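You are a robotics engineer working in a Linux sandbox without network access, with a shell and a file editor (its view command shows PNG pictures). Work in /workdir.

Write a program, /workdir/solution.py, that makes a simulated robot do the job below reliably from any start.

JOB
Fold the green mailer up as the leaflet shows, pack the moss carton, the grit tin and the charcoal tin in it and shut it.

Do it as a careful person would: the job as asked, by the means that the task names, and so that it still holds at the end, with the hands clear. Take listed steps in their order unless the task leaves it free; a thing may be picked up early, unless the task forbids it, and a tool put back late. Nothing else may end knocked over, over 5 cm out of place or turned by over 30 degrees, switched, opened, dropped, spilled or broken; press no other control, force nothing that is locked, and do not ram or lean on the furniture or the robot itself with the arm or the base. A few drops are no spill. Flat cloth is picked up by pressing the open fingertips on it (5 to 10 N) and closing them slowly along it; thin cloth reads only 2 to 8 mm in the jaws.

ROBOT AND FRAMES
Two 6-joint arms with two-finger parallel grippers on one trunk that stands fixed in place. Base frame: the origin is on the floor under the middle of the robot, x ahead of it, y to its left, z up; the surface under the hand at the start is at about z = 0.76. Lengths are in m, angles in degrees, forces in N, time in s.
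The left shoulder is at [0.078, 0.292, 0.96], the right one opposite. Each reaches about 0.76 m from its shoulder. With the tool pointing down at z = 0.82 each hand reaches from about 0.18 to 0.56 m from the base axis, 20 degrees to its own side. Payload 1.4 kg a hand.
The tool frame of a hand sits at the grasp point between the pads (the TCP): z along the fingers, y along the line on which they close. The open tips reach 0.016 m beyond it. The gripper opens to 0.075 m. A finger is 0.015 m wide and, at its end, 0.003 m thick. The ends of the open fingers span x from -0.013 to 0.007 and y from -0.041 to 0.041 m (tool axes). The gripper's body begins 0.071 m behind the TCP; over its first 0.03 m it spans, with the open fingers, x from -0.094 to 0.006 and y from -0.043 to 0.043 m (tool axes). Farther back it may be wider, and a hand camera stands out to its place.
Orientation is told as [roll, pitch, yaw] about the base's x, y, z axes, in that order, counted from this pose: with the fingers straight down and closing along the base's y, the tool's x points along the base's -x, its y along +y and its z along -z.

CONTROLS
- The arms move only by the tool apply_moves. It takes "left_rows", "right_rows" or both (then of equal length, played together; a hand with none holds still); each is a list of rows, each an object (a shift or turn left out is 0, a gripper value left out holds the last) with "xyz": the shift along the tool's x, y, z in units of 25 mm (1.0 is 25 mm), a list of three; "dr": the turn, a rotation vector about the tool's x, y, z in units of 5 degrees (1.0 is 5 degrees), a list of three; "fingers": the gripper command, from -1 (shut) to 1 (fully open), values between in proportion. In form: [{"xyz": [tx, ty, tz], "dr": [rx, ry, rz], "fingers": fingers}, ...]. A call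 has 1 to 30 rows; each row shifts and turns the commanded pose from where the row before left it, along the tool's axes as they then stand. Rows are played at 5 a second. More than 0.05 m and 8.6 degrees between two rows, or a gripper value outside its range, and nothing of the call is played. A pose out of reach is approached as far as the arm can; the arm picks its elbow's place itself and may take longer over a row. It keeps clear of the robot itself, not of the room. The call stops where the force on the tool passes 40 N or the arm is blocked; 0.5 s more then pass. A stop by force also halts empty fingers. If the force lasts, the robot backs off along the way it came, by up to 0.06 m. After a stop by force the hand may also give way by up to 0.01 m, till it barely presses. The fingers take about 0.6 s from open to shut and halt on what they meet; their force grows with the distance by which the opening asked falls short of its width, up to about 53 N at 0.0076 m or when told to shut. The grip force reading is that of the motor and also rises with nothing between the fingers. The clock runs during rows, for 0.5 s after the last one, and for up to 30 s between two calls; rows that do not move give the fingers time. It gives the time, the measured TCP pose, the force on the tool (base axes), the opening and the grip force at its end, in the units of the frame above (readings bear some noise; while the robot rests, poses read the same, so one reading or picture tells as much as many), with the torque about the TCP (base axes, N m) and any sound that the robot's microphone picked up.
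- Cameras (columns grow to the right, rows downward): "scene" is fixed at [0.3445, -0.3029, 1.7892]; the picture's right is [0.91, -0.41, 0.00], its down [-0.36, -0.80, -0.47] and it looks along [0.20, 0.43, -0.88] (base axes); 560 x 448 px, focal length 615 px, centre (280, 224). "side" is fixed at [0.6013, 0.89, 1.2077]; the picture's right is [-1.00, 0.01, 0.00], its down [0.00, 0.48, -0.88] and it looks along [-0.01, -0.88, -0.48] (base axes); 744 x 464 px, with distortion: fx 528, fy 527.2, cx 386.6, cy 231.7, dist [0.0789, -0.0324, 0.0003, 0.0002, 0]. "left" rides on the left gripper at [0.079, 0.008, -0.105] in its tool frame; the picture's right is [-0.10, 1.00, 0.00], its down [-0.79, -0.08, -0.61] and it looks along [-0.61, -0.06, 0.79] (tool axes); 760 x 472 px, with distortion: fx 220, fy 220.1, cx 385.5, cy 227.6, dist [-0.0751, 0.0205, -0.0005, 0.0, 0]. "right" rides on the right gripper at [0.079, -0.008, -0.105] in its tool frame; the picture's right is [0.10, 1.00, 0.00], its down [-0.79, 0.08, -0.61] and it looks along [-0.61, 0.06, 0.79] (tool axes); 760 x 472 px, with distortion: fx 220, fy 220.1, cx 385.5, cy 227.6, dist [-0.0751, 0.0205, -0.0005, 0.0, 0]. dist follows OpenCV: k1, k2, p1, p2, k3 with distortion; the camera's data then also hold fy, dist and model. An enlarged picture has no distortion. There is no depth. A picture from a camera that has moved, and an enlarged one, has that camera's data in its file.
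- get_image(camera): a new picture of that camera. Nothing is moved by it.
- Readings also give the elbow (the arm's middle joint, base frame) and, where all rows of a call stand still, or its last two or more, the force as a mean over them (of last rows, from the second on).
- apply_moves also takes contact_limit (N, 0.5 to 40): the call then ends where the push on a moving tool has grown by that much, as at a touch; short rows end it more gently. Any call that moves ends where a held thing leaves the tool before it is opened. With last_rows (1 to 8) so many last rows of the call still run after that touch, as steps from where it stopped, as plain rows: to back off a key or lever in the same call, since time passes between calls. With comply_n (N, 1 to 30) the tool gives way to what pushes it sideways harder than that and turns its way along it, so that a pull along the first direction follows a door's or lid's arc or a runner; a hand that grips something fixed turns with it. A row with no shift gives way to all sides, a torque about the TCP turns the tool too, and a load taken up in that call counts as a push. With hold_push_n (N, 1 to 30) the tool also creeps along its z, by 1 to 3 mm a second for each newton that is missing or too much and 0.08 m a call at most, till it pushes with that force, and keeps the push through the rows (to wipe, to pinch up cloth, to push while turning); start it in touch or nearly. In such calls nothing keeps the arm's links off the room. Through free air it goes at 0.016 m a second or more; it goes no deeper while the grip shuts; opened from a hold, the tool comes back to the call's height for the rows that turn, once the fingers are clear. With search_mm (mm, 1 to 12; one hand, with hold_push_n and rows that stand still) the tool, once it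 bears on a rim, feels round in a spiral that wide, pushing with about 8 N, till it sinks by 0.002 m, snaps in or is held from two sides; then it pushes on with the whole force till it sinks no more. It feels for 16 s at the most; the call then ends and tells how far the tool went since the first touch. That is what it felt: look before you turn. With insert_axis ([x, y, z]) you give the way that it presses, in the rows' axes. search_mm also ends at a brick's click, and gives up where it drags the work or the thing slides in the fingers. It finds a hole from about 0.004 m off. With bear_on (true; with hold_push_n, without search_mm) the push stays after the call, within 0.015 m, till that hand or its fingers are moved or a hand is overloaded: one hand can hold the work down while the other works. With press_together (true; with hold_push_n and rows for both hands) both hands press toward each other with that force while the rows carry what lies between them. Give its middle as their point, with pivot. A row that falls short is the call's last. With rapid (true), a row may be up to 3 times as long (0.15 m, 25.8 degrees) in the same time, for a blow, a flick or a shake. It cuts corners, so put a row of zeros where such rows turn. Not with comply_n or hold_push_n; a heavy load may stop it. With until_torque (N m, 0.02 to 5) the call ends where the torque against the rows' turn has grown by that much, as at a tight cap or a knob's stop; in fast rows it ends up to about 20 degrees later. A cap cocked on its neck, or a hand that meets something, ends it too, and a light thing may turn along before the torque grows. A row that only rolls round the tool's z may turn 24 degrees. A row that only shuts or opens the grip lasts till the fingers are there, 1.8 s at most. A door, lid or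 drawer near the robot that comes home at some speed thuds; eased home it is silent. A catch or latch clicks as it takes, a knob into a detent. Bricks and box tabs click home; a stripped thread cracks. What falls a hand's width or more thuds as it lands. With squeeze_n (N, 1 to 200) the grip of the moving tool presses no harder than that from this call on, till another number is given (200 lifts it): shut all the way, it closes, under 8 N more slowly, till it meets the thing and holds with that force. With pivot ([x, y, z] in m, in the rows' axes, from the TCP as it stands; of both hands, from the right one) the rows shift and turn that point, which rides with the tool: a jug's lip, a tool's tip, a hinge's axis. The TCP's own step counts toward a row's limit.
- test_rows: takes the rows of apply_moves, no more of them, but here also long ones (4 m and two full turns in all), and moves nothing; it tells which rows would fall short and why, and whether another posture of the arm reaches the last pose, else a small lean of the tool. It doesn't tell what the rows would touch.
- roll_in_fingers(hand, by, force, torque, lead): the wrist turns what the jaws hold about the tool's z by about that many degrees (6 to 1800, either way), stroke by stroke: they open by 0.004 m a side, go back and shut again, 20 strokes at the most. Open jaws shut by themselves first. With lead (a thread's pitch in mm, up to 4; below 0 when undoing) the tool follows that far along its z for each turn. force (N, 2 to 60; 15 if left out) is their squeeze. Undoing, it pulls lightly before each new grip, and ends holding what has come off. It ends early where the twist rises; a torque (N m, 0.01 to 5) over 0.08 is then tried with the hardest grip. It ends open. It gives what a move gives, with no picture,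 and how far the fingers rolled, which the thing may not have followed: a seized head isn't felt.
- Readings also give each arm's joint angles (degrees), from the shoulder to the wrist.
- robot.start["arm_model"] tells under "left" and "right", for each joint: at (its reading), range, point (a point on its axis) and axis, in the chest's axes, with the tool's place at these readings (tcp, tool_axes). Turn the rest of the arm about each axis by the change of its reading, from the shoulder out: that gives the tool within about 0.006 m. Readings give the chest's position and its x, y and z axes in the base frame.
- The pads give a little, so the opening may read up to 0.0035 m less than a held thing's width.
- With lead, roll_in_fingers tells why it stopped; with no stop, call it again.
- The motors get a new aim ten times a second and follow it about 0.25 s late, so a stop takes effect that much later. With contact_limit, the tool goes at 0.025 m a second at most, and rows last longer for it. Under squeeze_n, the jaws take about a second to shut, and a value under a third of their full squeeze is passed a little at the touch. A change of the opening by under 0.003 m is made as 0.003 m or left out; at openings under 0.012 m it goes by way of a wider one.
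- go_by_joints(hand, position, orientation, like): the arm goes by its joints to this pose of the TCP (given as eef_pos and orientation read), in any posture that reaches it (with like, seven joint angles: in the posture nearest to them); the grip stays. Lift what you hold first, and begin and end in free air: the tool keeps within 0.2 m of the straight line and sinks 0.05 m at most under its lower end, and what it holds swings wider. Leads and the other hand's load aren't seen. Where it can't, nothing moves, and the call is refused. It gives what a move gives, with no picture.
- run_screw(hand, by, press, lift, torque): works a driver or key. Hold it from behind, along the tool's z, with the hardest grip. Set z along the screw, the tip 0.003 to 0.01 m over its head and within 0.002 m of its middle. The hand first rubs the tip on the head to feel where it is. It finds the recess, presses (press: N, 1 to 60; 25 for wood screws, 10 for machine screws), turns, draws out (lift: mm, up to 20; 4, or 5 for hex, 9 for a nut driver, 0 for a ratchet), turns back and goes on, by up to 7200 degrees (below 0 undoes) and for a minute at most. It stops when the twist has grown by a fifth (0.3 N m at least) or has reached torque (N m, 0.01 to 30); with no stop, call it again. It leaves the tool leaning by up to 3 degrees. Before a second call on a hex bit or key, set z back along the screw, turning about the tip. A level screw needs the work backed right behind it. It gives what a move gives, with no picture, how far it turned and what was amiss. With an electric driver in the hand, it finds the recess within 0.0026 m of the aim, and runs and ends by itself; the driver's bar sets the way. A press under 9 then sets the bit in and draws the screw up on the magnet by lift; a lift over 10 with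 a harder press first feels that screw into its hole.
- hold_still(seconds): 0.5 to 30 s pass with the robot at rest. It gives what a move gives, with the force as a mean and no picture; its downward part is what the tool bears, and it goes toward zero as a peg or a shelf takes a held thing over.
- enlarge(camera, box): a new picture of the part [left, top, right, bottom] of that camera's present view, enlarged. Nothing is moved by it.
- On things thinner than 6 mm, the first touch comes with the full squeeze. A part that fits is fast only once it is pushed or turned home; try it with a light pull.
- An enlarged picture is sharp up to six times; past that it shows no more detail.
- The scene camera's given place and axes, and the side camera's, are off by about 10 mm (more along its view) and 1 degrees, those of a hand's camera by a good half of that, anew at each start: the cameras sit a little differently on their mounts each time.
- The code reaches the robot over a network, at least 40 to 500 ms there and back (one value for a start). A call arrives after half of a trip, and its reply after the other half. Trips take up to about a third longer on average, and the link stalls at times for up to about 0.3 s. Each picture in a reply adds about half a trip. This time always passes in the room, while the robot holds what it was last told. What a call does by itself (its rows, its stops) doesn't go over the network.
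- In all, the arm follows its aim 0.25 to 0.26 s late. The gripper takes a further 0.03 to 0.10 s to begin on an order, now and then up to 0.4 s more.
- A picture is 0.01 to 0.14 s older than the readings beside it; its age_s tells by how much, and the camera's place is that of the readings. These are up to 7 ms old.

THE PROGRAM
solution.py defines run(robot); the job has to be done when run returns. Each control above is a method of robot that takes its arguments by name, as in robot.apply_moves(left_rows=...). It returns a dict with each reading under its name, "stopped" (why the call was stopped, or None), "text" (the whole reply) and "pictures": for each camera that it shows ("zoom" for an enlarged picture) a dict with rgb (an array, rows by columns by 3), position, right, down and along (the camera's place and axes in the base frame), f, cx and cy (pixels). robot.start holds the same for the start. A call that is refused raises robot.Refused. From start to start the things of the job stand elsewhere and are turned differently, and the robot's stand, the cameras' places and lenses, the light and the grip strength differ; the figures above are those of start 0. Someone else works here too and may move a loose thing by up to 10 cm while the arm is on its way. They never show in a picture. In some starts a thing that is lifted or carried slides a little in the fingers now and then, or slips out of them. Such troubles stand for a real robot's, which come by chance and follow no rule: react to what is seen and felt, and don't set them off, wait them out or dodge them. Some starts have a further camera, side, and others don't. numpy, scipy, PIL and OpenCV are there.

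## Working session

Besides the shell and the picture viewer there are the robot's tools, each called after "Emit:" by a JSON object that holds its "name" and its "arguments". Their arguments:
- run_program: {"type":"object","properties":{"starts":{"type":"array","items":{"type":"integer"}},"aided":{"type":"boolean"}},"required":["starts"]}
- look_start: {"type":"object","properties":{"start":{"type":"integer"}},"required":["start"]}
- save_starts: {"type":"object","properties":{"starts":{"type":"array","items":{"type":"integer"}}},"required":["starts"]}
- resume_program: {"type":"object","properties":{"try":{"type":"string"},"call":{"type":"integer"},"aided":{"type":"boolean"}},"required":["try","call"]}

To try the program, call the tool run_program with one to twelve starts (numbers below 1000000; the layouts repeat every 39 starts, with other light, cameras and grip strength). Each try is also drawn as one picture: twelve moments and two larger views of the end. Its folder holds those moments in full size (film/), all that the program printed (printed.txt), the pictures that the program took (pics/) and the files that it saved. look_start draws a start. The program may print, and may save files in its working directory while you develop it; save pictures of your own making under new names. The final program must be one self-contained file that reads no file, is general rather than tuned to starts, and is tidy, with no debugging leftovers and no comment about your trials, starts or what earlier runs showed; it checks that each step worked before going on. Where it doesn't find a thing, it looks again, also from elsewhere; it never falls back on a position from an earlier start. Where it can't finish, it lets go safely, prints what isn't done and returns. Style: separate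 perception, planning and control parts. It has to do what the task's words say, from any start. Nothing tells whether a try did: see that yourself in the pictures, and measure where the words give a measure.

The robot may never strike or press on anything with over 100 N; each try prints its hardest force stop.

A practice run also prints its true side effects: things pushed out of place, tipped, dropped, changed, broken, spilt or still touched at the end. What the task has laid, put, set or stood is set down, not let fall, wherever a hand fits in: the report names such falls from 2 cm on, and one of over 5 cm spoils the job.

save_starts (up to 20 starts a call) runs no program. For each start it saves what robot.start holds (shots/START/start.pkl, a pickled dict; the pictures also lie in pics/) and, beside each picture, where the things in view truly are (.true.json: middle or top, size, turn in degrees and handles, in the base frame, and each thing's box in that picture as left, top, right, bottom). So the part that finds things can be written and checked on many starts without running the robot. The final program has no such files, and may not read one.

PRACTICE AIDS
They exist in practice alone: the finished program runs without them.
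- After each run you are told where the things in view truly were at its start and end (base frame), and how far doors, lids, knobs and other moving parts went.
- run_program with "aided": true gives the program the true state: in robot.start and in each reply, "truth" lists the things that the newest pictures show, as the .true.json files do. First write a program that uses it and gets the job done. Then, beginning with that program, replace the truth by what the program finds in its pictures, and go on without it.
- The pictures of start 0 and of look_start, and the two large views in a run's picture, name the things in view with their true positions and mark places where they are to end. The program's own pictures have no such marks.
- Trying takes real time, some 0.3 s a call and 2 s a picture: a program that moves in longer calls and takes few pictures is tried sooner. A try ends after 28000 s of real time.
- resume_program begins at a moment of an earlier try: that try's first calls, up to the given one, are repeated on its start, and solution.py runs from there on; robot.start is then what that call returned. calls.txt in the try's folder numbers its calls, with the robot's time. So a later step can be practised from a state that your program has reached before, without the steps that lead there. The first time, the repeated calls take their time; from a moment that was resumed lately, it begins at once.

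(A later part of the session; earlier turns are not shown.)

```bash
cd /workdir; cat src/c_plan.py | head -420
```

```text
# ======================================================================================
# Planning
# ======================================================================================

class Block:
    """A box that the arms keep a distance from."""

    def __init__(self, low, high, distance, pose=np.eye(4)):
        self.low, self.high, self.distance, self.pose = np.array(low), np.array(high), distance, pose

    def gaps(self, points):
        local = (points - self.pose[:3, 3]) @ self.pose[:3, :3]
        beyond = np.maximum(self.low - local, local - self.high)
        return norm(np.maximum(beyond, 0)) + np.minimum(beyond.max(-1), 0) - self.distance


BEAM = Block([-0.2, -0.43, 0.83], [0.185, 0.43, 0.893], 0.008)
WORK_PLACES = [(0, 0, 0), (-12, 0, 0), (12, 0.02, 0), (0, 0, 0.05), (0, -0.03, 0)]  # turn and shift


class Room:
    """The table's edges, the tray and the goods, and the blocks that stand for what is around them."""

    def __init__(self, front, left):
        self.front, self.left, self.tray = front, left, None
        self.goods, self.contents = {}, {}  # poses outside the mailer, and poses in its frame
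        self.table = Block([front - 0.02, -2, 0], [2, 2, TABLE], 0)
        self.around = [BEAM, Block([-1, left + 0.01, 0], [2, 2, 0.93], 0.008),
                       Block([-1, -2, 0], [2, left - TABLE_WIDTH - 0.02, 0.9], 0.008),
                       Block([0, -2, -1], [2, 2, 0.32], 0, frame(turn(Y, 28), [front + 0.505, 0, TABLE]))]

    @property
    def on_tray(self):
        return [] if self.tray is None else [Block([*-TRAY, 0], [*TRAY, 0.01], 0.001, self.tray)]

    def note(self, name, pose, mailer):
        """Keep a good's pose; None if it is in a hand."""
        self.goods.pop(name, None)
        self.contents.pop(name, None)
        if pose is not None and PANELS['floor'].outside(carry(inverse(mailer.pose), pose[:3, 3])) < -0.012:
            self.contents[name] = inverse(mailer.pose) @ pose
        elif pose is not None:
            self.goods[name] = pose

    def poses(self, mailer):
        return self.goods | {name: mailer.pose @ pose for name, pose in self.contents.items()}

    def blocks(self, poses):
        """The blocks that stand for goods, by name."""
        return {name: Block(np.multiply(GOODS[name], [-0.5, -0.5, 0]), np.multiply(GOODS[name], [0.5, 0.5, 1]),
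                            0.002, pose) for name, pose in poses.items()}

    def grid(self, cell, margin=0.005):
        """Places along x and along y that cover the table up to the leaflet."""
        return (np.arange(self.front + margin, self.front + 0.51 - margin, cell),
                np.arange(self.left - TABLE_WIDTH + margin, self.left - margin, cell))

    def settled(self, pose, mailer):
        """A good's pose at the height of what it stands on: the mailer's floor, the tray or the table."""
        place, height = pose[:3, 3], 0
        if PANELS['floor'].outside(carry(inverse(mailer.pose), place)) < 0:
            height = CARD
        elif self.tray is None or (abs(carry(inverse(self.tray), place)[:2]) < TRAY).all():
            height = TRAY_FLOOR
        return frame(pose[:3, :3], [*place[:2], TABLE + height])

    def free_spots(self, name, mailer):
        """Poses in which a good can stand on the tray or on the bare table, the nearest first."""
        start = self.poses(mailer)[name]
        others = [block for other, block in self.blocks(self.goods).items() if other != name]
        places = sorted(itertools.product(*self.grid(0.05)), key=lambda place: norm(place - start[:2, 3]))
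        for place, yaw in itertools.product([start[:2, 3], *places], (20, -10, 50, -40, 80, -70)):
            pose = self.settled(on_table(*place, yaw), mailer)
            outline = footprint(name, pose)
            rim = (abs(carry(inverse(self.tray), outline)[:, :2]) - TRAY).max(1)
            if ((rim.max() < -0.01 or rim.min() > 0.025) and place[0] > max(self.front + 0.08, 0.33)
                    and place[1] > self.left - TABLE_WIDTH + 0.07
                    and norm(EDGES.placed(mailer, Z)[0] - pose[:3, 3]).min() > 0.1
                    and all(block.gaps(outline).min() > 0.012 for block in others)):
                yield pose

    def clearance(self, mailer):
        """The least room between the mailer and the tray or the goods."""
        outline = EDGES.placed(mailer, Z)[0]
        blocks = [*self.on_tray, *self.blocks(self.goods).values()]
        return min((block.gaps(outline).min() for block in blocks), default=1)

    def prying_place(self, blank):
        """The shift to the nearest place for the blank at which the fingers get at its front edge."""
        def flaw(shift):
            moved = blank.moved(frame(place=shift) @ blank.pose)
            edge = min(moved.at(-120.7, v)[0] for v in (-40, 40))
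            reach = EDGES.placed(moved, Z)[0].max(0)
            spare = min(self.clearance(moved), self.front + 0.525 - reach[0], self.left + 0.01 - reach[1])
            return (norm(shift) + 20 * (max(max(0.29, self.front) - edge, 0) + max(0.004 - spare, 0))
                    + 4 * max(moved.pose[0, 3] - 0.42, 0) + 2 * max(moved.pose[1, 3] - 0.24, 0))

        return min((mm(x, y, 0) for x in range(-100, 170, 10) for y in range(-60, 100, 15)), key=flaw)

    def work_place(self, mailer, yaw, variant):
        """A pose that suits both hands: close to the tray and well on the table."""
        turned, ahead, aside = WORK_PLACES[variant % len(WORK_PLACES)]
        x = np.clip(0.41 + ahead, self.front + 0.075, self.front + 0.22 + ahead / 2)
        poses = [on_table(x, y + aside, yaw + turned) for y in np.arange(0.4, min(self.left - 0.485, 0.02), -0.005)]
        clear = [self.clearance(mailer.moved(frame(place=-aside * Y) @ pose))
                 > np.interp(pose[1, 3], [0.17, 0.25], [0.036, 0.02]) for pose in poses]
        return poses[max(np.argmin(clear + [False]) - 1, 0)]


def lean(pitch, roll, spin):
    """A tool orientation that points forward by pitch and to the left by roll."""
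    return turn(Y, -np.asarray(pitch)) @ turn(X, roll) @ turn(Z, spin) @ Arm.DOWN


def around(best, reach, step=10):
    """Values near a preferred one, each with its cost."""
    return [(best + k * step, (k * step / 30) ** 2) for k in range(-(reach // step), reach // step + 1)]


def either(*values):
    return [(value, 0) for value in values]


def postures(pose, pitches, rolls, spins):
    """Tool orientations in a frame and their costs, from choices of pitch, roll and spin."""
    choices = np.array(list(itertools.product(pitches, rolls, spins)))
    return pose[:3, :3] @ lean(*choices[..., 0].T), choices[..., 1].sum(1)


def any_posture():
    """Tool orientations that lean any way, and their costs."""
    choices = [(tilt, heading, spin) for tilt in (0, 15, 30, 40, 50, 60)
               for heading in range(0, 360, {0: 360, 15: 45}.get(tilt, 20)) for spin in range(-150, 151, 30)]
    tilt, heading, spin = np.array(choices, float).T
    return turn(Z, heading) @ lean(tilt, 0, spin - heading), (tilt / 45) ** 2 + (spin / 150) ** 2


ANY_POSTURE = any_posture()


class Way:
    """A waypoint of the fingers, and the mailer as it stands when they are there.

    push is the force to exert; touch names the panels that the fingers may meet; facing is the
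    direction in which the place lies from the shut tips; swing turns the tool with its work;
    point is the part of the tool that is meant; checks is how often its arrival there is measured
    and corrected, and dwell how long it then stays.
    """

    def __init__(self, place, mailer, opening=0., push=np.zeros(3), touch=(), facing=np.zeros(3),
                 swing=np.eye(3), spin=0., point=TIP, speed=0.08, checks=0, dwell=0.):
        self.place, self.mailer, self.opening, self.push = place, mailer, opening, push
        self.touch, self.facing, self.swing, self.point = touch, facing, swing, point
        self.spin, self.speed, self.checks, self.dwell = spin, speed, checks, dwell

    def but(self, **changes):
        return Way(**vars(self) | changes)

    def poses(self, rotations):
        rotations = self.swing @ rotations @ turn(Z, -self.spin)
        bulk = abs(self.facing @ rotations) @ mm(6, 2.5, 0)
        return frame(rotations, self.place - bulk[..., None] * self.facing - rotations @ self.point)


class Stroke:
    """Waypoints of one hand with the tool orientation that was chosen for them."""

    def __init__(self, hand, ways, rotation, margin=0., cost=0.):
        self.hand, self.ways, self.rotation, self.margin, self.cost = hand, ways, rotation, margin, cost
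        self.score = min(margin, 0.008) - 0.002 * cost
        self.poses = np.array([way.poses(rotation) for way in ways])

    def part(self, start, end=None):
        return Stroke(self.hand, self.ways[start:end], self.rotation, self.margin, self.cost)

    def but(self, **changes):
        return Stroke(self.hand, [way.but(**changes) for way in self.ways], self.rotation, self.margin, self.cost)

    def along(self, *ways):
        """Other waypoints for the same hand in the same orientation."""
        return Stroke(self.hand, list(ways), self.rotation)

    def moved(self, move):
        return self.along(*(way.but(place=carry(move, way.place), swing=move[:3, :3] @ way.swing,
                                    mailer=way.mailer.moved(move @ way.mailer.pose)) for way in self.ways))


def ranked(strokes):
    if not strokes:
        raise NoWay('no hand gets at the place')
    return sorted(strokes, key=lambda stroke: -stroke.score)


def first_of(plan, *choices):
    """The result of planning for the first combination of choices that allows it."""
    for choice in itertools.product(*choices):
        with contextlib.suppress(NoWay):
            return plan(*choice)
    raise NoWay('no hand gets at the place')


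def matching(picks, puts):
    """The best pair of strokes that hold a good in the same way."""
    pairs = [(pick, puts[grasp]) for grasp, pick in picks.items() if grasp in puts]
    if not pairs:
        raise NoWay('no grasp suits both places')
    return max(pairs, key=lambda pair: pair[0].score + pair[1].score)


def sphere_gaps(centres, radii, others, other_radii):
    """The least gap from each of several sets of spheres to another set."""
    squares = (centres ** 2).sum(-1)[..., None] + (others ** 2).sum(-1) - 2 * centres @ others.T
    return (np.sqrt(np.maximum(squares, 0)) - radii[:, None] - other_radii).min((-1, -2))


class Planner:
    """Chooses orientations and paths that are within reach and clear of everything."""

    APART = 0.028
    LAG = 0.115  # how far the motors' aim may lie from the tool before the arm counts as blocked
    TOLERANCE = np.array([[0.003], [0.009]])

    def __init__(self, arms, room):
        self.arms, self.room = arms, room
        self.random = np.random.default_rng(0)
        depth = TIP[2] - gripper_balls(0)[:, 2]
        self.keep = np.full(len(arms['left'].balls(Arm.DRAWN_AT, 0)[1]), 0.015)
        self.keep[:GRIPPER] = np.minimum(0.08 * depth - 0.001, 0.008)

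    def margins(self, hand, joints, opening, mailer, other, touch=(), keep=None):
        """How much more room than needed the arm has at several postures: from the rest, from the card."""
        centres, radii = self.arms[hand].balls(joints, opening)
        needed = radii + (self.keep if keep is None else keep)
        gaps = np.min([block.gaps(centres) for block in self.room.around], 0)
        near = np.min([block.gaps(centres) for block in [self.room.table] + self.room.on_tray], 0)
        first = FINGERS if 'table' in touch else 0
        gaps[:, first:] = np.minimum(gaps, near)[:, first:]
        for name, block in self.room.blocks(self.room.poses(mailer)).items():
            first = FINGERS if name in touch else 0
            gaps[:, first:] = np.minimum(gaps[:, first:], block.gaps(centres[:, first:]))
        card = np.full(len(joints), np.inf)
        for name, pose in mailer.frames.items():
            part = slice(FINGERS if name in touch else 0, -8)
            local = (centres[:, part] - pose[:3, 3]) @ pose[:3, :3]
            gap = np.hypot(np.maximum(PANELS[name].outside(local), 0), local[..., 2]) - CARD / 2
            card = np.minimum(card, (gap - needed[part]).min(1))
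        itself = (norm(centres[:, -12:] - centres[:, GRIPPER - 1, None]) - radii[-12:]).min(1) - 0.04
        least = np.minimum((gaps - needed).min(1), itself)
        if other is not None:
            least = np.minimum(least, sphere_gaps(centres, radii, *other) - self.APART)
        return np.array([least, card])

    def swept(self, stroke):
        """The spheres that an arm fills in the course of a stroke."""
        arm = self.arms[stroke.hand]
        parts = [arm.balls(arm.joints_at(pose), way.opening) for pose, way in zip(stroke.poses, stroke.ways)]
        return tuple(np.concatenate(part) for part in zip(*parts))

    def strokes(self, hand, ways, choices, other=None):
        """All orientations in which a hand can follow waypoints, the best one first."""
        arm, (rotations, costs) = self.arms[hand], choices
        margins = np.full((2, len(costs)), np.inf)
        for way in ways:
            poses = way.poses(rotations)
            aims = arm.motor_aim(poses, way.push, way.point)
            leeway = np.minimum(arm.leeway(aims), arm.leeway(arm.joints_at(poses)))
            lag = np.nan_to_num(norm((arm.forward(aims) - arm.forward(arm.motor_aim(poses)))[..., :3, 3]))
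            margins[0] = np.min([margins[0], leeway / 1000 - 0.005, (self.LAG - lag) / 3], 0)
        for way in [ways[-1], *ways[:-1]]:
            alive = (margins > -self.TOLERANCE).all(0)
            if alive.any():
                joints = arm.joints_at(way.poses(rotations[alive]))
                margins[:, alive] = np.minimum(margins[:, alive], self.margins(
                    hand, joints, way.opening, way.mailer, other, way.touch))
        alive, margins = (margins > -self.TOLERANCE).all(0), margins.min(0)
        best = np.argsort(0.002 * costs - np.minimum(margins, 0.008))
        best = best[alive[best]][:60]
        return [Stroke(hand, ways, rotations[i], margins[i], costs[i]) for i in best]

    def team(self, holds, *tasks):
        """The best stroke to hold with, and for each task the best stroke that is clear of it."""
        def thinned(strokes, count):
            return [(s, self.swept(Stroke(s.hand, s.ways[::-2], s.rotation) if len(s.ways) > 5 else s))
                    for s in strokes[:count // 2] + strokes[count // 2::max(1, 2 * len(strokes) // count)]]

        tasks = [thinned(strokes, 24) for strokes in tasks]
        best, best_score = None, -np.inf
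        for hold, held in thinned(holds, 60):
            if hold.score + sum(task[0][0].score for task in tasks) <= best_score:
                break
            team, score = [hold], hold.score
            for task in tasks:
                pick, pick_score = None, -np.inf
                for work, balls in task:
                    if work.score > pick_score:
                        spare = sphere_gaps(*balls, *held) - self.APART
                        if spare > 0 and work.score + min(spare - 0.015, 0) / 2 > pick_score:
                            pick, pick_score = work, work.score + min(spare - 0.015, 0) / 2
                team, score = team + [pick], score + pick_score
            if score > best_score:
                best, best_score = team, score
        if best is None:
            raise NoWay('the hands would be in the way of each other')
        return best

    def path(self, hand, start, goal, opening, mailer, other, load=0.):
        """Closely spaced joint angles that lead from one posture to another, or None."""
        arm = self.arms[hand]
        ends = np.array([start, goal])
        poses = arm.base @ arm.forward(ends)
        keep = np.maximum(self.keep + 0.008, 0.014)
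        keep[:2] += load
        allowed = np.minimum(self.margins(hand, ends, opening, mailer, other, keep=keep), 0)[:, None] - 0.002

        def clear(joints):
            tips = carry(arm.base @ arm.forward(joints), TIP)
            away = norm(tips[:, None] - carry(poses, TIP))
            bound = np.maximum(allowed + 0.15 * away, np.minimum(allowed + 0.4 * away, -0.013)).min(2)
            return (self.margins(hand, joints, opening, mailer, other, keep=keep) >= np.minimum(bound, 0)).all(0)

        def travel(joints, others):
            return norm(arm.balls(joints, 0)[0][..., ::9, :] - arm.balls(others, 0)[0][..., ::9, :]).max(-1)

        def leg(a, b, spacing):
            return np.linspace(a, b, int(travel(a, b) / spacing) + 2)

        if clear(leg(start, goal, 0.008)).all():
            return leg(start, goal, 0.02)
        for count, scatter in ((40, 1), (120, 1.5), (240, 2.5)):
            nodes = self.stopovers(arm, ends, poses, count, scatter)
            nodes = np.vstack([ends, nodes[clear(nodes)]])
            marks = arm.balls(nodes, 0)[0][:, ::9]
            lengths = norm(marks[:, None] - marks).max(-1) + 0.03
            checked = set()
            for _ in range(6 * count):
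                before = dijkstra(lengths, indices=1, return_predecessors=True)[1]
                if before[0] < 0:
                    break
                route = [0]
                while route[-1] != 1:
                    route.append(before[route[-1]])
                for i, j in zip(route, route[1:]):
                    if (i, j) not in checked and not clear(leg(nodes[i], nodes[j], 0.008)).all():
                        lengths[i, j] = lengths[j, i] = np.inf
                        break
                    checked.add((i, j))
                else:
                    return np.vstack([leg(nodes[i], nodes[j], 0.02) for i, j in zip(route, route[1:])])
        return None

    def survey_poses(self, hand, blank, seat, other, count=6):
        """Poses like those of the work, as unlike as can be, from which a hand sees the blank."""
        arm, draw = self.arms[hand], lambda low, high: self.random.uniform(low, high, 600)
        rotations = lean(draw(-15, 40), -arm.side * draw(-10, 55), draw(-100, 100))
        tips = np.c_[draw(0.32, 0.55), blank.pose[1, 3] + draw(-0.14, 0.14), TABLE + draw(0.07, 0.15)]
        poses = frame(rotations, tips - rotations @ TIP)
        poses = poses[arm.leeway(arm.solve(poses)) > 10]
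        poses = poses[self.margins(hand, arm.solve(poses), WIDE, blank, other).min(0) > 0.03]
        rays = unit(carry(inverse(poses @ seat)[:, None], carry(blank.pose, EDGES.points[EDGES.cut][::6])))
        seen = ((abs(rays[..., 0]) < 1.5 * rays[..., 2]) & (abs(rays[..., 1]) < 0.95 * rays[..., 2])).mean(1)
        poses = poses[np.argsort(-seen)[:max(count, len(poses) // 2)]]
        joints = arm.solve(poses) * [1.5, 1, 1, 1, 1, 0.5]
        chosen = [0]
        while len(chosen) < count:
            chosen.append(norm(joints[:, None] - joints[chosen]).min(1).argmax())
        return poses[sorted(chosen, key=lambda i: joints[i, 5])]

    def stopovers(self, arm, ends, poses, count, scatter):
        """Postures to pass through: drawn back from either end, or raised between them."""
        drawn = [frame(place=distance * way) @ pose for pose in poses
                 for way in (Z, -pose[:3, 2], unit(Z - pose[:3, 2]), unit(Z - X), unit(Z + arm.side * Y))
                 for distance in (0.03, 0.06, 0.1, 0.16, 0.22)]
        shares = np.clip(self.random.uniform(-0.3, 1.3, (count, 1)), 0, 1)
        joints = ends[0] + shares * (ends[1] - ends[0])
        joints[:, 3:] += self.random.normal(0, 10 * scatter, (count, 3))
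        shifts = self.random.normal([-0.02, 0.03 * arm.side, 0.08], 0.04 * scatter, (count, 3))
        nodes = arm.joints_at(np.vstack([drawn, frame(place=shifts) @ arm.base @ arm.forward(joints)]))
        return nodes[arm.leeway(nodes) > 3]


CREASE = 0.9  # N m that one metre of fresh crease takes before it gives
HOLD = 0.032
GENTLE = 0.022  # m/s at which a tip may meet the table
STAGES = 4  # waypoints of a slide


def springs_to(peak):
    """The angle at which a crease comes to rest after it was bent to another."""
    return 0.62 * peak - 9


def resistance(name, radius, start, angle):
    """The force, at a distance from a crease that rests at one angle, that holds it at another."""
    share = np.clip((angle - start) / max(20, 1.5 * start), 0, 1 - max(angle, 0) / 400)
    return share * CREASE * np.ptp(PANELS[name].outline @ PANELS[name].axis) / radius


def press_ways(mailer, spot, force, later=(), opening=0.):
    """Come down on a flat panel and press on it, clear of the mailer's later states too."""
    place, down, touch = mailer.at(*spot, 3), -Z * (opening == 0), ['floor', 'left outer', 'right outer', 'table']
    landed = Way(place, mailer, opening, -2 * Z, touch, down, speed=GENTLE)
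    return [Way(place + 0.025 * Z, mailer, opening), landed.but(place=place + 0.005 * Z, push=0 * Z, speed=0.06), landed,
            *(landed.but(mailer=state, push=-force * Z, speed=0.06) for state in (mailer, *later))]


def drag_ways(mailer, shift):
    """Press on the flat blank and slide it along, against its friction on the table."""
    ways = press_ways(mailer, (0, 0), 10)
    start, moved = ways[-1], mailer.moved(frame(place=shift) @ mailer.pose)
    pull = start.but(push=start.push + 5 * unit(shift), speed=0.08)
    end = start.but(place=start.place + shift, mailer=moved, speed=0.08)
    return [*ways, pull, end.but(push=pull.push, checks=3), end, Way(end.place + 0.02 * Z, moved)]


def front_grip_ways(mailer, v, angles=()):
    """Come down over the front wall, grip it and turn it to the given angles."""
    def way(angle, slant=0., height=36, opening=0.):
        turned = mailer.folded({'front': angle})
```

```bash
cd /workdir; sed -n 421,760p src/c_plan.py
```

```text
        return Way(turned.at(-56.5 - height, v, 0, 'front'), turned, opening, touch=['front'],
                   swing=turn(mailer.along(Y), angle + slant - 90))

    start = mailer.angles['front']
    slant = np.clip(80 - start, 0, 8)
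    over = way(start, slant, 64, HOLD)
    return [over.but(place=over.place + 0.022 * Z, touch=()), way(start, slant, 36, HOLD), way(start + slant),
            *map(way, angles)]


def side_grip_ways(mailer, hand, u):
    """Come down over a finished side wall and grip it."""
    touch = side_parts(hand)
    return [Way(mailer.at(u, SIDE[hand] * 89.9, z), mailer, opening, touch=touch * (z < 70))
            for z, opening in ((82, 0.04), (32, 0.04), (32, 0))]


def ear_grip_ways(mailer, hand):
    """Come down over a back ear, grip it, and stand the back wall upright by it."""
    ear = f'{hand} back ear'
    upright = mailer.folded({'back': 93, ear: 88})

    def way(share, height=35, opening=0.):
        state = mailer.folded({name: mailer.angles[name] + share * (upright.angles[name] - mailer.angles[name])
                               for name in ('back', ear)})
        return Way(state.at(56.5 + height, SIDE[hand] * 124, 0, ear), state, opening, touch=[ear] * (height < 70),
                   swing=state.frames[ear][:3, :3] @ upright.frames[ear][:3, :3].T, speed=0.06)

    return [way(0, 84, HOLD), way(0, 35, HOLD), way(0), way(0.5), way(1)]


def carried(way, move):
    """The waypoint of a gripping hand after it has moved the mailer."""
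    return Way(carry(move, way.place), way.mailer.moved(move @ way.mailer.pose), touch=way.touch,
               swing=move[:3, :3] @ way.swing)


def carrying(ways, moves):
    """The waypoints of a grip and of moves made with it; the end of a slide is checked."""
    return ways + [carried(ways[-1], move).but(checks=3 * (index == STAGES - 1)) for index, move in enumerate(moves)]


def slide(start, goal):
    """The moves that lead the mailer in stages from one pose to another."""
    return [blend(start, goal, share) @ inverse(start) for share in np.linspace(0, 1, STAGES + 1)[1:]]


def rolled(mailer, hand, angle, pivot):
    """The move that raises one side of the mailer."""
    return hinge(mailer.at(0, -SIDE[hand] * pivot), mailer.along(X), SIDE[hand] * angle)


def fold_ways(mailer, name, spot, goal, touch=(), sag=0., dwell=0.5):
    """Push a panel round its crease with the shut tips, hold it there, and let it spring back.

    Where the fingers' flanks may touch the panels, the tips pass lower by up to sag.
    """
    panel, start = PANELS[name], mailer.angles[name]
    radius = norm(np.cross(mm(*spot, 0) - panel.point, panel.axis))
    rest = max(start, springs_to(min(goal, 150)))

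    def way(angle, standoff=0., loaded_from=start):
        state = mailer.folded({name: angle})
        facing = state.frames[name][:3, 2]
        place = state.at(*spot, panel=name) - facing * (CARD / 2 + standoff) - sag * cosd(min(angle, 90)) * Z
        flank = [name] if standoff == 0 and goal - angle > 45 else []
        return Way(place, state, push=resistance(name, radius, loaded_from, angle) * facing,
                   touch=[*touch, *flank], facing=facing)

    angles = np.linspace(start, goal, int((goal - start) / 20) + 2)
    return [way(start, 0.02 + sag), *map(way, angles[:-1]), way(goal).but(checks=4, dwell=dwell),
            way((goal + rest) / 2, 0, rest), way(rest, 0, rest), way(rest, 0.014 + sag, rest)]


def lever_ways(mailer, v, finger, peak):
    """Stand one finger on the floor, pinch the front wall's edge with the other, and tip the hand."""
    far = TIP - finger * 0.035 * Y

    def way(angle, height=0, force=0, reach=0, opening=WIDE, speed=0.05):
        swing = turn(mailer.along(Y), angle)
        return Way(mailer.at(-51.5, v, 3 + height) - swing @ mailer.along(mm(reach, 0, 0)),
                   mailer.folded({'front': angle}), opening, -force * Z, ['floor', 'front', 'table'],
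                   swing=swing, point=far + finger * mm(0, reach, 0), speed=speed)

    return [way(0, 25), way(0, 5), way(0, 0, 5, 36, speed=GENTLE), way(0, 0, 18, 14),
            *(way(a, 0, 19, 10 - min(2 * a, 28), 0, 0.03) for a in np.linspace(3, peak, 6)),
            way(peak, 0, 16), way(peak), way(peak, 30).but(mailer=mailer.folded({'front': springs_to(peak)}))]


def wedge_ways(mailer, v, finger, goal=132):
    """Raise the front wall from under its edge on the slanted inner face of an open finger."""
    opening, start = 0.055, max(mailer.angles['front'], 0)
    depth = np.clip(64 * sind(start) - 2, 5, 12)

    def way(angle, force=0., back=0., lower=depth, speed=0.05):
        out, up = mailer.along([-cosd(angle), 0, sind(angle)]), mailer.along([sind(angle), 0, cosd(angle)])
        on_edge = 0.0642 * out + mailer.along(mm(0.3 * lower, 0, -lower))
        on_face = 0.053 * out - CARD / 2 * up + mailer.along(mm(0, 0, 1.5))
        place = mailer.at(-56.5, v, 0) + on_edge + np.clip((angle - 50) / 30, 0, 1) * (on_face - on_edge)
        grip = 2.8 / np.tan(np.radians(min(22 + angle, 90))) * (back == 0)
        return Way(place - mailer.along(mm(back, 0, 0)), mailer.folded({'front': angle}), opening,
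                   force * up - grip * out, ['front', 'left front ear', 'right front ear', 'table'],
                   point=TIP + finger * opening / 2 * Y, speed=speed)

    rest = springs_to(goal)
    angles = [start, start + 4, *np.linspace(start + 12, goal, 8)]
    ways = [way(a, resistance('front', 0.055, start, a)).but(checks=int(a > 30)) for a in angles]
    return [way(start, 0, 12, depth - 22), way(start, 0, 12, speed=GENTLE), *ways[:-1],
            ways[-1].but(checks=4, dwell=1), way((goal + rest) / 2, 0.7), way(rest, 0, 16)]


def heave_ways(mailer, lifted, hand, u):
    """Slip the shut tips under the lifted side of the mailer, and swing its outer wall up on them."""
    side = SIDE[hand]
    touch = side_parts(hand)

    def way(v, z, angle, force):
        state = mailer.folded({touch[0]: angle})
        return Way(mailer.at(u, side * v, z), state, push=force * state.frames[touch[0]][:3, 2], touch=touch)

    return [way(245, 15, 0, 0).but(mailer=lifted), way(200, 9, 0, 0).but(mailer=lifted),
            way(186, 18, 30, 1), way(168, 34, 40, 1.3), way(146, 50, 50, 1.6), way(122, 56, 66, 2),
            way(106, 56, 82, 2), way(95, 54, 92, 2), way(115, 56, 72, 0.7), way(145, 52, 50, 0),
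            way(175, 55, 48, 0)]


def lid_way(mailer, angle, start=0., out=0):
    """The open left hand astride the lid's far corner, its lower finger bearing the back wall."""
    opening, force = 0.05, resistance('back', 0.184, start, angle)
    state = mailer.folded({'back': angle, 'lid': max(mailer.angles['lid'], 12 * force)})
    place = state.at(240, 50 + out, -1.5 - 20 * max(cosd(angle), 0), 'tuck')
    place[2] = max(place[2], TABLE + 0.009)
    return Way(place, state, opening, force * state.frames['lid'][:3, 2], ['lid', 'tuck'],
               spin=-min(angle, 95) * 0.9, point=TIP + opening / 2 * Y)


def lift_ways(mailer):
    """Raise the back wall by the lid for the first time, and set it back to where it rests."""
    return [*(lid_way(mailer, angle, out=-4) for angle in (10, 24, 38, 52, 66, 82)),
            lid_way(mailer, 28, 28, -4), lid_way(mailer, 28, 28, 50)]


def swing_ways(mailer, peak):
    """Take the lid's corner from the side and swing the back wall well past upright."""
    start, rest = mailer.angles['back'], springs_to(peak) - 6
    angles = np.linspace(start, peak, 7)
    return [lid_way(mailer, start, start, 50), *(lid_way(mailer, angle, min(start, 30)) for angle in angles[:-1]),
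            lid_way(mailer, peak, 30).but(checks=4, dwell=8), *(lid_way(mailer, angle, rest) for angle in (110, 88)),
            *(lid_way(mailer, rest, rest, out) for out in (0, 50))]


def ear_ways(mailer, name):
    """Turn an ear in; a back ear overhangs the tips at first, and takes its wall along as it goes."""
    hand, end, _ = name.split()
    ways = fold_ways(mailer, name, (80 if end == 'back' else -82, SIDE[hand] * 128), 142)
    if end == 'front':
        return ways
    first = ways[0].but(place=np.maximum(ways[0].place, [-1, -1, TABLE + 0.012]))
    return [first.but(place=first.place + mailer.along(mm(18, SIDE[hand] * 22, 10))),
            *(way.but(touch=[name]) for way in (first, ways[1])),
            *(way.but(mailer=way.mailer.folded({'back': 92}), touch=[name]) for way in ways[2:-3]), *ways[-3:]]


def side_parts(hand):
    return [f'{hand} {part}' for part in ('outer', 'top', 'inner', 'front ear', 'back ear')]


def roll_over_ways(mailer, hand, u=20):
    """Turn an inner wall over with one finger while the other keeps the outer wall up, then pinch.

    The finger keeps away from the upper crease: bent too far, it sets the tabs on the floor.
    """
    side, touch = SIDE[hand], side_parts(hand)
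    outer, top, inner = walls = touch[:3]
    start, bent = mailer.angles[outer], mailer.angles[top] + mailer.angles[inner]

    def way(place, state, force):
        rim = side * carry(inverse(mailer.pose), state.at(u, side * 158.3, 0, outer))[1]
        opening = np.clip(max(rim, 0.0933) + 0.0057 - side * carry(inverse(mailer.pose), place)[1], 0.026, WIDE)
        return Way(place, state, opening, force * state.frames[inner][:3, 2], touch,
                   swing=turn(mailer.along(X), -side * np.interp(state.angles[inner], [50, 80], [10, 3])),
                   point=TIP - side * opening / 2 * Y, speed=0.05)

    def stand(angle, standoff=0):
        state = mailer.folded({outer: angle})
        if start + bent > 105:
            return way(state.at(u, side * 197, -1.5 - 1.5 * standoff, inner), state, 0)
        return way(state.at(u, side * 227.6, 0, inner) + mailer.along(mm(0, side * (3 + standoff), -18)), state, 0)

    def bend(first, second, radius):
        state = mailer.folded({outer: 90, top: first, inner: second} | ({'back': 91} if first > 55 else {}))
        return way(state.at(u, side * (165.2 + radius), -1.5, inner), state, min(first / 20, 1) * 120 / (radius + 6))

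    bends = [(4, 4, 30), (20, 15, 30), (38, 28, 31), (52, 42, 32), (58, 56, 36), (62, 72, 42), (64, 86, 48), (66, 98, 50)]
    done = sum(first + second < bent - 10 for first, second, _ in bends[:4])
    rolled = mailer.folded(dict.fromkeys(walls, 90) | {'back': 91})
    return [stand(start, 16), *map(stand, np.linspace(start, max(start, 76), 3)),
            *(bend(*bends[max(index, done)]) for index in range(len(bends))),
            Way(mailer.at(u, side * 89.9, 16), rolled, 0, touch=touch, speed=0.03)]


GRASP_TILTS = np.array([-30, -20, -10, 0, 10, 20, 25, 30, 35, 40, 45.])
GRASPS = lean(GRASP_TILTS, 0, 0), ((GRASP_TILTS - 30) / 30) ** 2
GRASP_HEIGHT = mm(0, 0, 7)
BERTHS = {'moss carton': (4, -34, -34), 'grit tin': (4, 27, 1), 'charcoal tin': (10, 54, 44)}  # u, v lowered, v final


def above(way, rise, **changes):
    return way.but(place=way.place + rise * Z, **changes)


def pick_ways(mailer, name, pose, roll=0):
    """Come down round a good and lift it; the tool's orientation counts from the good's frame."""
    width = GOODS[name][1]
    down = Way(carry(pose, GRASP_HEIGHT + mm(0, 0, abs(roll) / 4)), mailer, min(width + 0.02, WIDE),
               touch=[name, 'table', 'floor'], swing=pose[:3, :3] @ turn(X, roll), speed=0.04)
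    if PANELS['floor'].outside(carry(inverse(mailer.pose), pose[:3, 3])) < 0:
        down = down.but(opening=width + 0.01, touch=[*down.touch, *GOODS])
        return [above(down, 0.07), down, above(down, 0.075, opening=width, speed=0.08)]
    return [above(down, 0.045), down, above(down, 0.05, opening=width, speed=0.08)]


def put_ways(lowered, final, height):
    """Lower a held good from a height, slide it to its place, set it down and leave it."""
    loose = final.but(opening=final.opening + 0.005)
    return [above(lowered, height, touch=['lid', 'tuck']), above(lowered, 0.03, speed=0.08), above(lowered, 0.003),
            above(final, 0.003), final.but(push=-1.5 * Z, speed=GENTLE), loose,
            above(loose, 0.025), above(loose, height + 0.005, speed=0.1)]


def stow_ways(mailer, name, heading):
    """Put a good in its berth; it comes down a little to the side and pushes the earlier ones along."""
    u, *vs = BERTHS[name]
    lowered, final = (Way(mailer.at(u, v, 3) + GRASP_HEIGHT, mailer, GOODS[name][1], speed=speed,
                          touch=['floor', 'lid', 'tuck', 'table', *GOODS], swing=mailer.pose[:3, :3] @ turn(Z, heading))
                      for v, speed in zip(vs, (0.05, 0.03)))
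    return put_ways(lowered, final, 0.075)


def set_down_ways(mailer, name, pose):
    way = pick_ways(mailer, name, pose)[1].but(opening=GOODS[name][1])
    return put_ways(way, way, 0.05)


def in_berth(name, pose):
    """Whether a good, at a pose in the mailer's frame, leaves room for the others, the wings and the tuck flap."""
    u, v, _ = pose[:3, 3] * 1000
    low, high = {'moss carton': (-64, -20), 'grit tin': (-18, 14), 'charcoal tin': (28, 64)}[name]
    askew = 0 if name in ROUND else abs(wrap(yaw_of(pose), 180))
    return low < v < high and 500 * GOODS[name][0] - 54 < u < 35 and askew < 28


def twist_ways(mailer, v, give, peak):
    """Grip the tuck flap at its edge and turn the hand about its crease, while the lid gives way."""
    start, rest = mailer.angles['tuck'], springs_to(peak)

    def way(angle, opening=0., out=0.):
        share = np.clip((angle - rest) / (peak - rest), 0, 1)
        state = mailer.folded({'tuck': angle, 'lid': mailer.angles['lid'] - give * share})
        pull = (resistance('tuck', 0.109, start, angle) + give * share / 14) * state.frames['lid'][:3, 2]
        return Way(state.at(264, v, 0, 'tuck'), state, opening, -pull, touch=['tuck'] * (out == 0),
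                   swing=state.frames['tuck'][:3, :3] @ upright.T, point=TIP + out * Z)

    upright = mailer.pose[:3, :3] @ turn(Y, -90)
    loose = way(rest).but(push=0 * Z)
    return [way(start, HOLD, 0.05), way(start, HOLD), *map(way, np.linspace(start, peak, 7)),
            way((peak + rest) / 2).but(push=0 * Z), loose, loose.but(opening=0.02),
            loose.but(opening=0.02, point=TIP + 0.05 * Z)]


def curl_ways(mailer, hand, finger, peak):
    """Sweep a wing round with the nearer finger, and pinch it toward the lid that the other backs."""
    name, side, radius = f'{hand} wing', SIDE[hand], 42
    start, ahead = mailer.angles[name], mailer.frames['lid'][:3, 2]

    def way(angle, standoff=0., opening=None, load=1):
        state = mailer.folded({name: angle})
        facing = state.frames[name][:3, 2]
        place = state.at(184, side * (83 + radius), -1.5 - standoff, name) - 0.003 * max(cosd(angle), 0) * ahead
        backed = (place - mailer.at(184, 0, -1.5, 'lid')) @ ahead
        opening = opening or (backed + np.interp(angle, [90, 140], [0.008, 0]) if angle > 90 else 0.05)
        force = load * resistance(name, radius / 1000, start, angle) * (facing - min(facing @ ahead, 0) * ahead)
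        return Way(place, state, opening, force, [name, 'lid'] * (standoff == 0),
                   point=TIP + finger * opening / 2 * Y, speed=0.06)

    pinch = way(peak)
    loose = Way(pinch.place + (0.066 - pinch.opening) * ahead, mailer.folded({name: 92}), 0.072,
                touch=[name, 'lid'], point=TIP + finger * 0.036 * Y)
    return [way(start, 16), *map(way, np.linspace(start, peak, 9)[:-1]), pinch, loose,
            loose.but(place=loose.place + mailer.along(mm(0, side * 70, 0)), touch=())]


def shut_ways(mailer, finger, v):
    """Take the roof that lid and tuck make between the fingers, lead the tuck in, and press."""
    start, rest = mailer.angles['lid'], mailer.angles['tuck']
    touch = ['lid', 'tuck']

    def roof(lid, tuck, pitch, reach, force=0.):
        state = mailer.folded({'lid': lid, 'tuck': tuck})
        swing = turn(mailer.along(Y), -pitch)
        near, across = state.at(230.5 + reach, v, -1.5, 'tuck'), swing @ mailer.along(X)
        normal = state.frames['lid'][:3, 2]
        opening = (state.at(230.5, v, -1.5, 'lid') - near) @ normal / (across @ normal)
        opening = max(opening + 0.003, 0.047) if lid < 20 else opening
        return Way(near, state, opening, force * (normal * (lid > 20) - Z), touch,
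                   swing=swing, point=TIP + finger * opening / 2 * Y, speed=0.04)

    def press(lid, force, rise=0.):
        state = mailer.folded({'lid': lid, 'tuck': np.interp(lid, [62, 90], [105, 91])})
        return Way(state.at(192, v, -1.5, 'lid') + rise * Z, state, 0.062, -force * Z, touch,
                   swing=turn(mailer.along(Y), np.interp(lid, [62, 90], [-12, 2])),
                   point=TIP - finger * 0.031 * Y, speed=0.03)

    home = [press(90, 5), press(90, 14), press(90, 0), press(90, 0, 0.04)]
    if start > 62:
        return [press(start, 0, 0.03), press(start, 1), *home]
    leading = [(24, 106, -2, 40, 1.5), (40, 108, 8, 38, 1), (52, 111, 16, 36, 1), (62, 111, 20, 34, 1)]
    pitch = np.interp(start, [15, 62], [-4, 20])
    first = roof(start, rest, pitch, 42)
    return [above(first, 0.03, touch=()), first,
            *(roof(start, max(rest, tuck), pitch, 42, force) for tuck, force in ((72, 1), (90, 2.2))),
            roof(start + 6, 104, pitch - 2, 42, 2.5), *(roof(*stage) for stage in leading if stage[0] > start + 6),
            press(68, 2), press(80, 3), *home]
```

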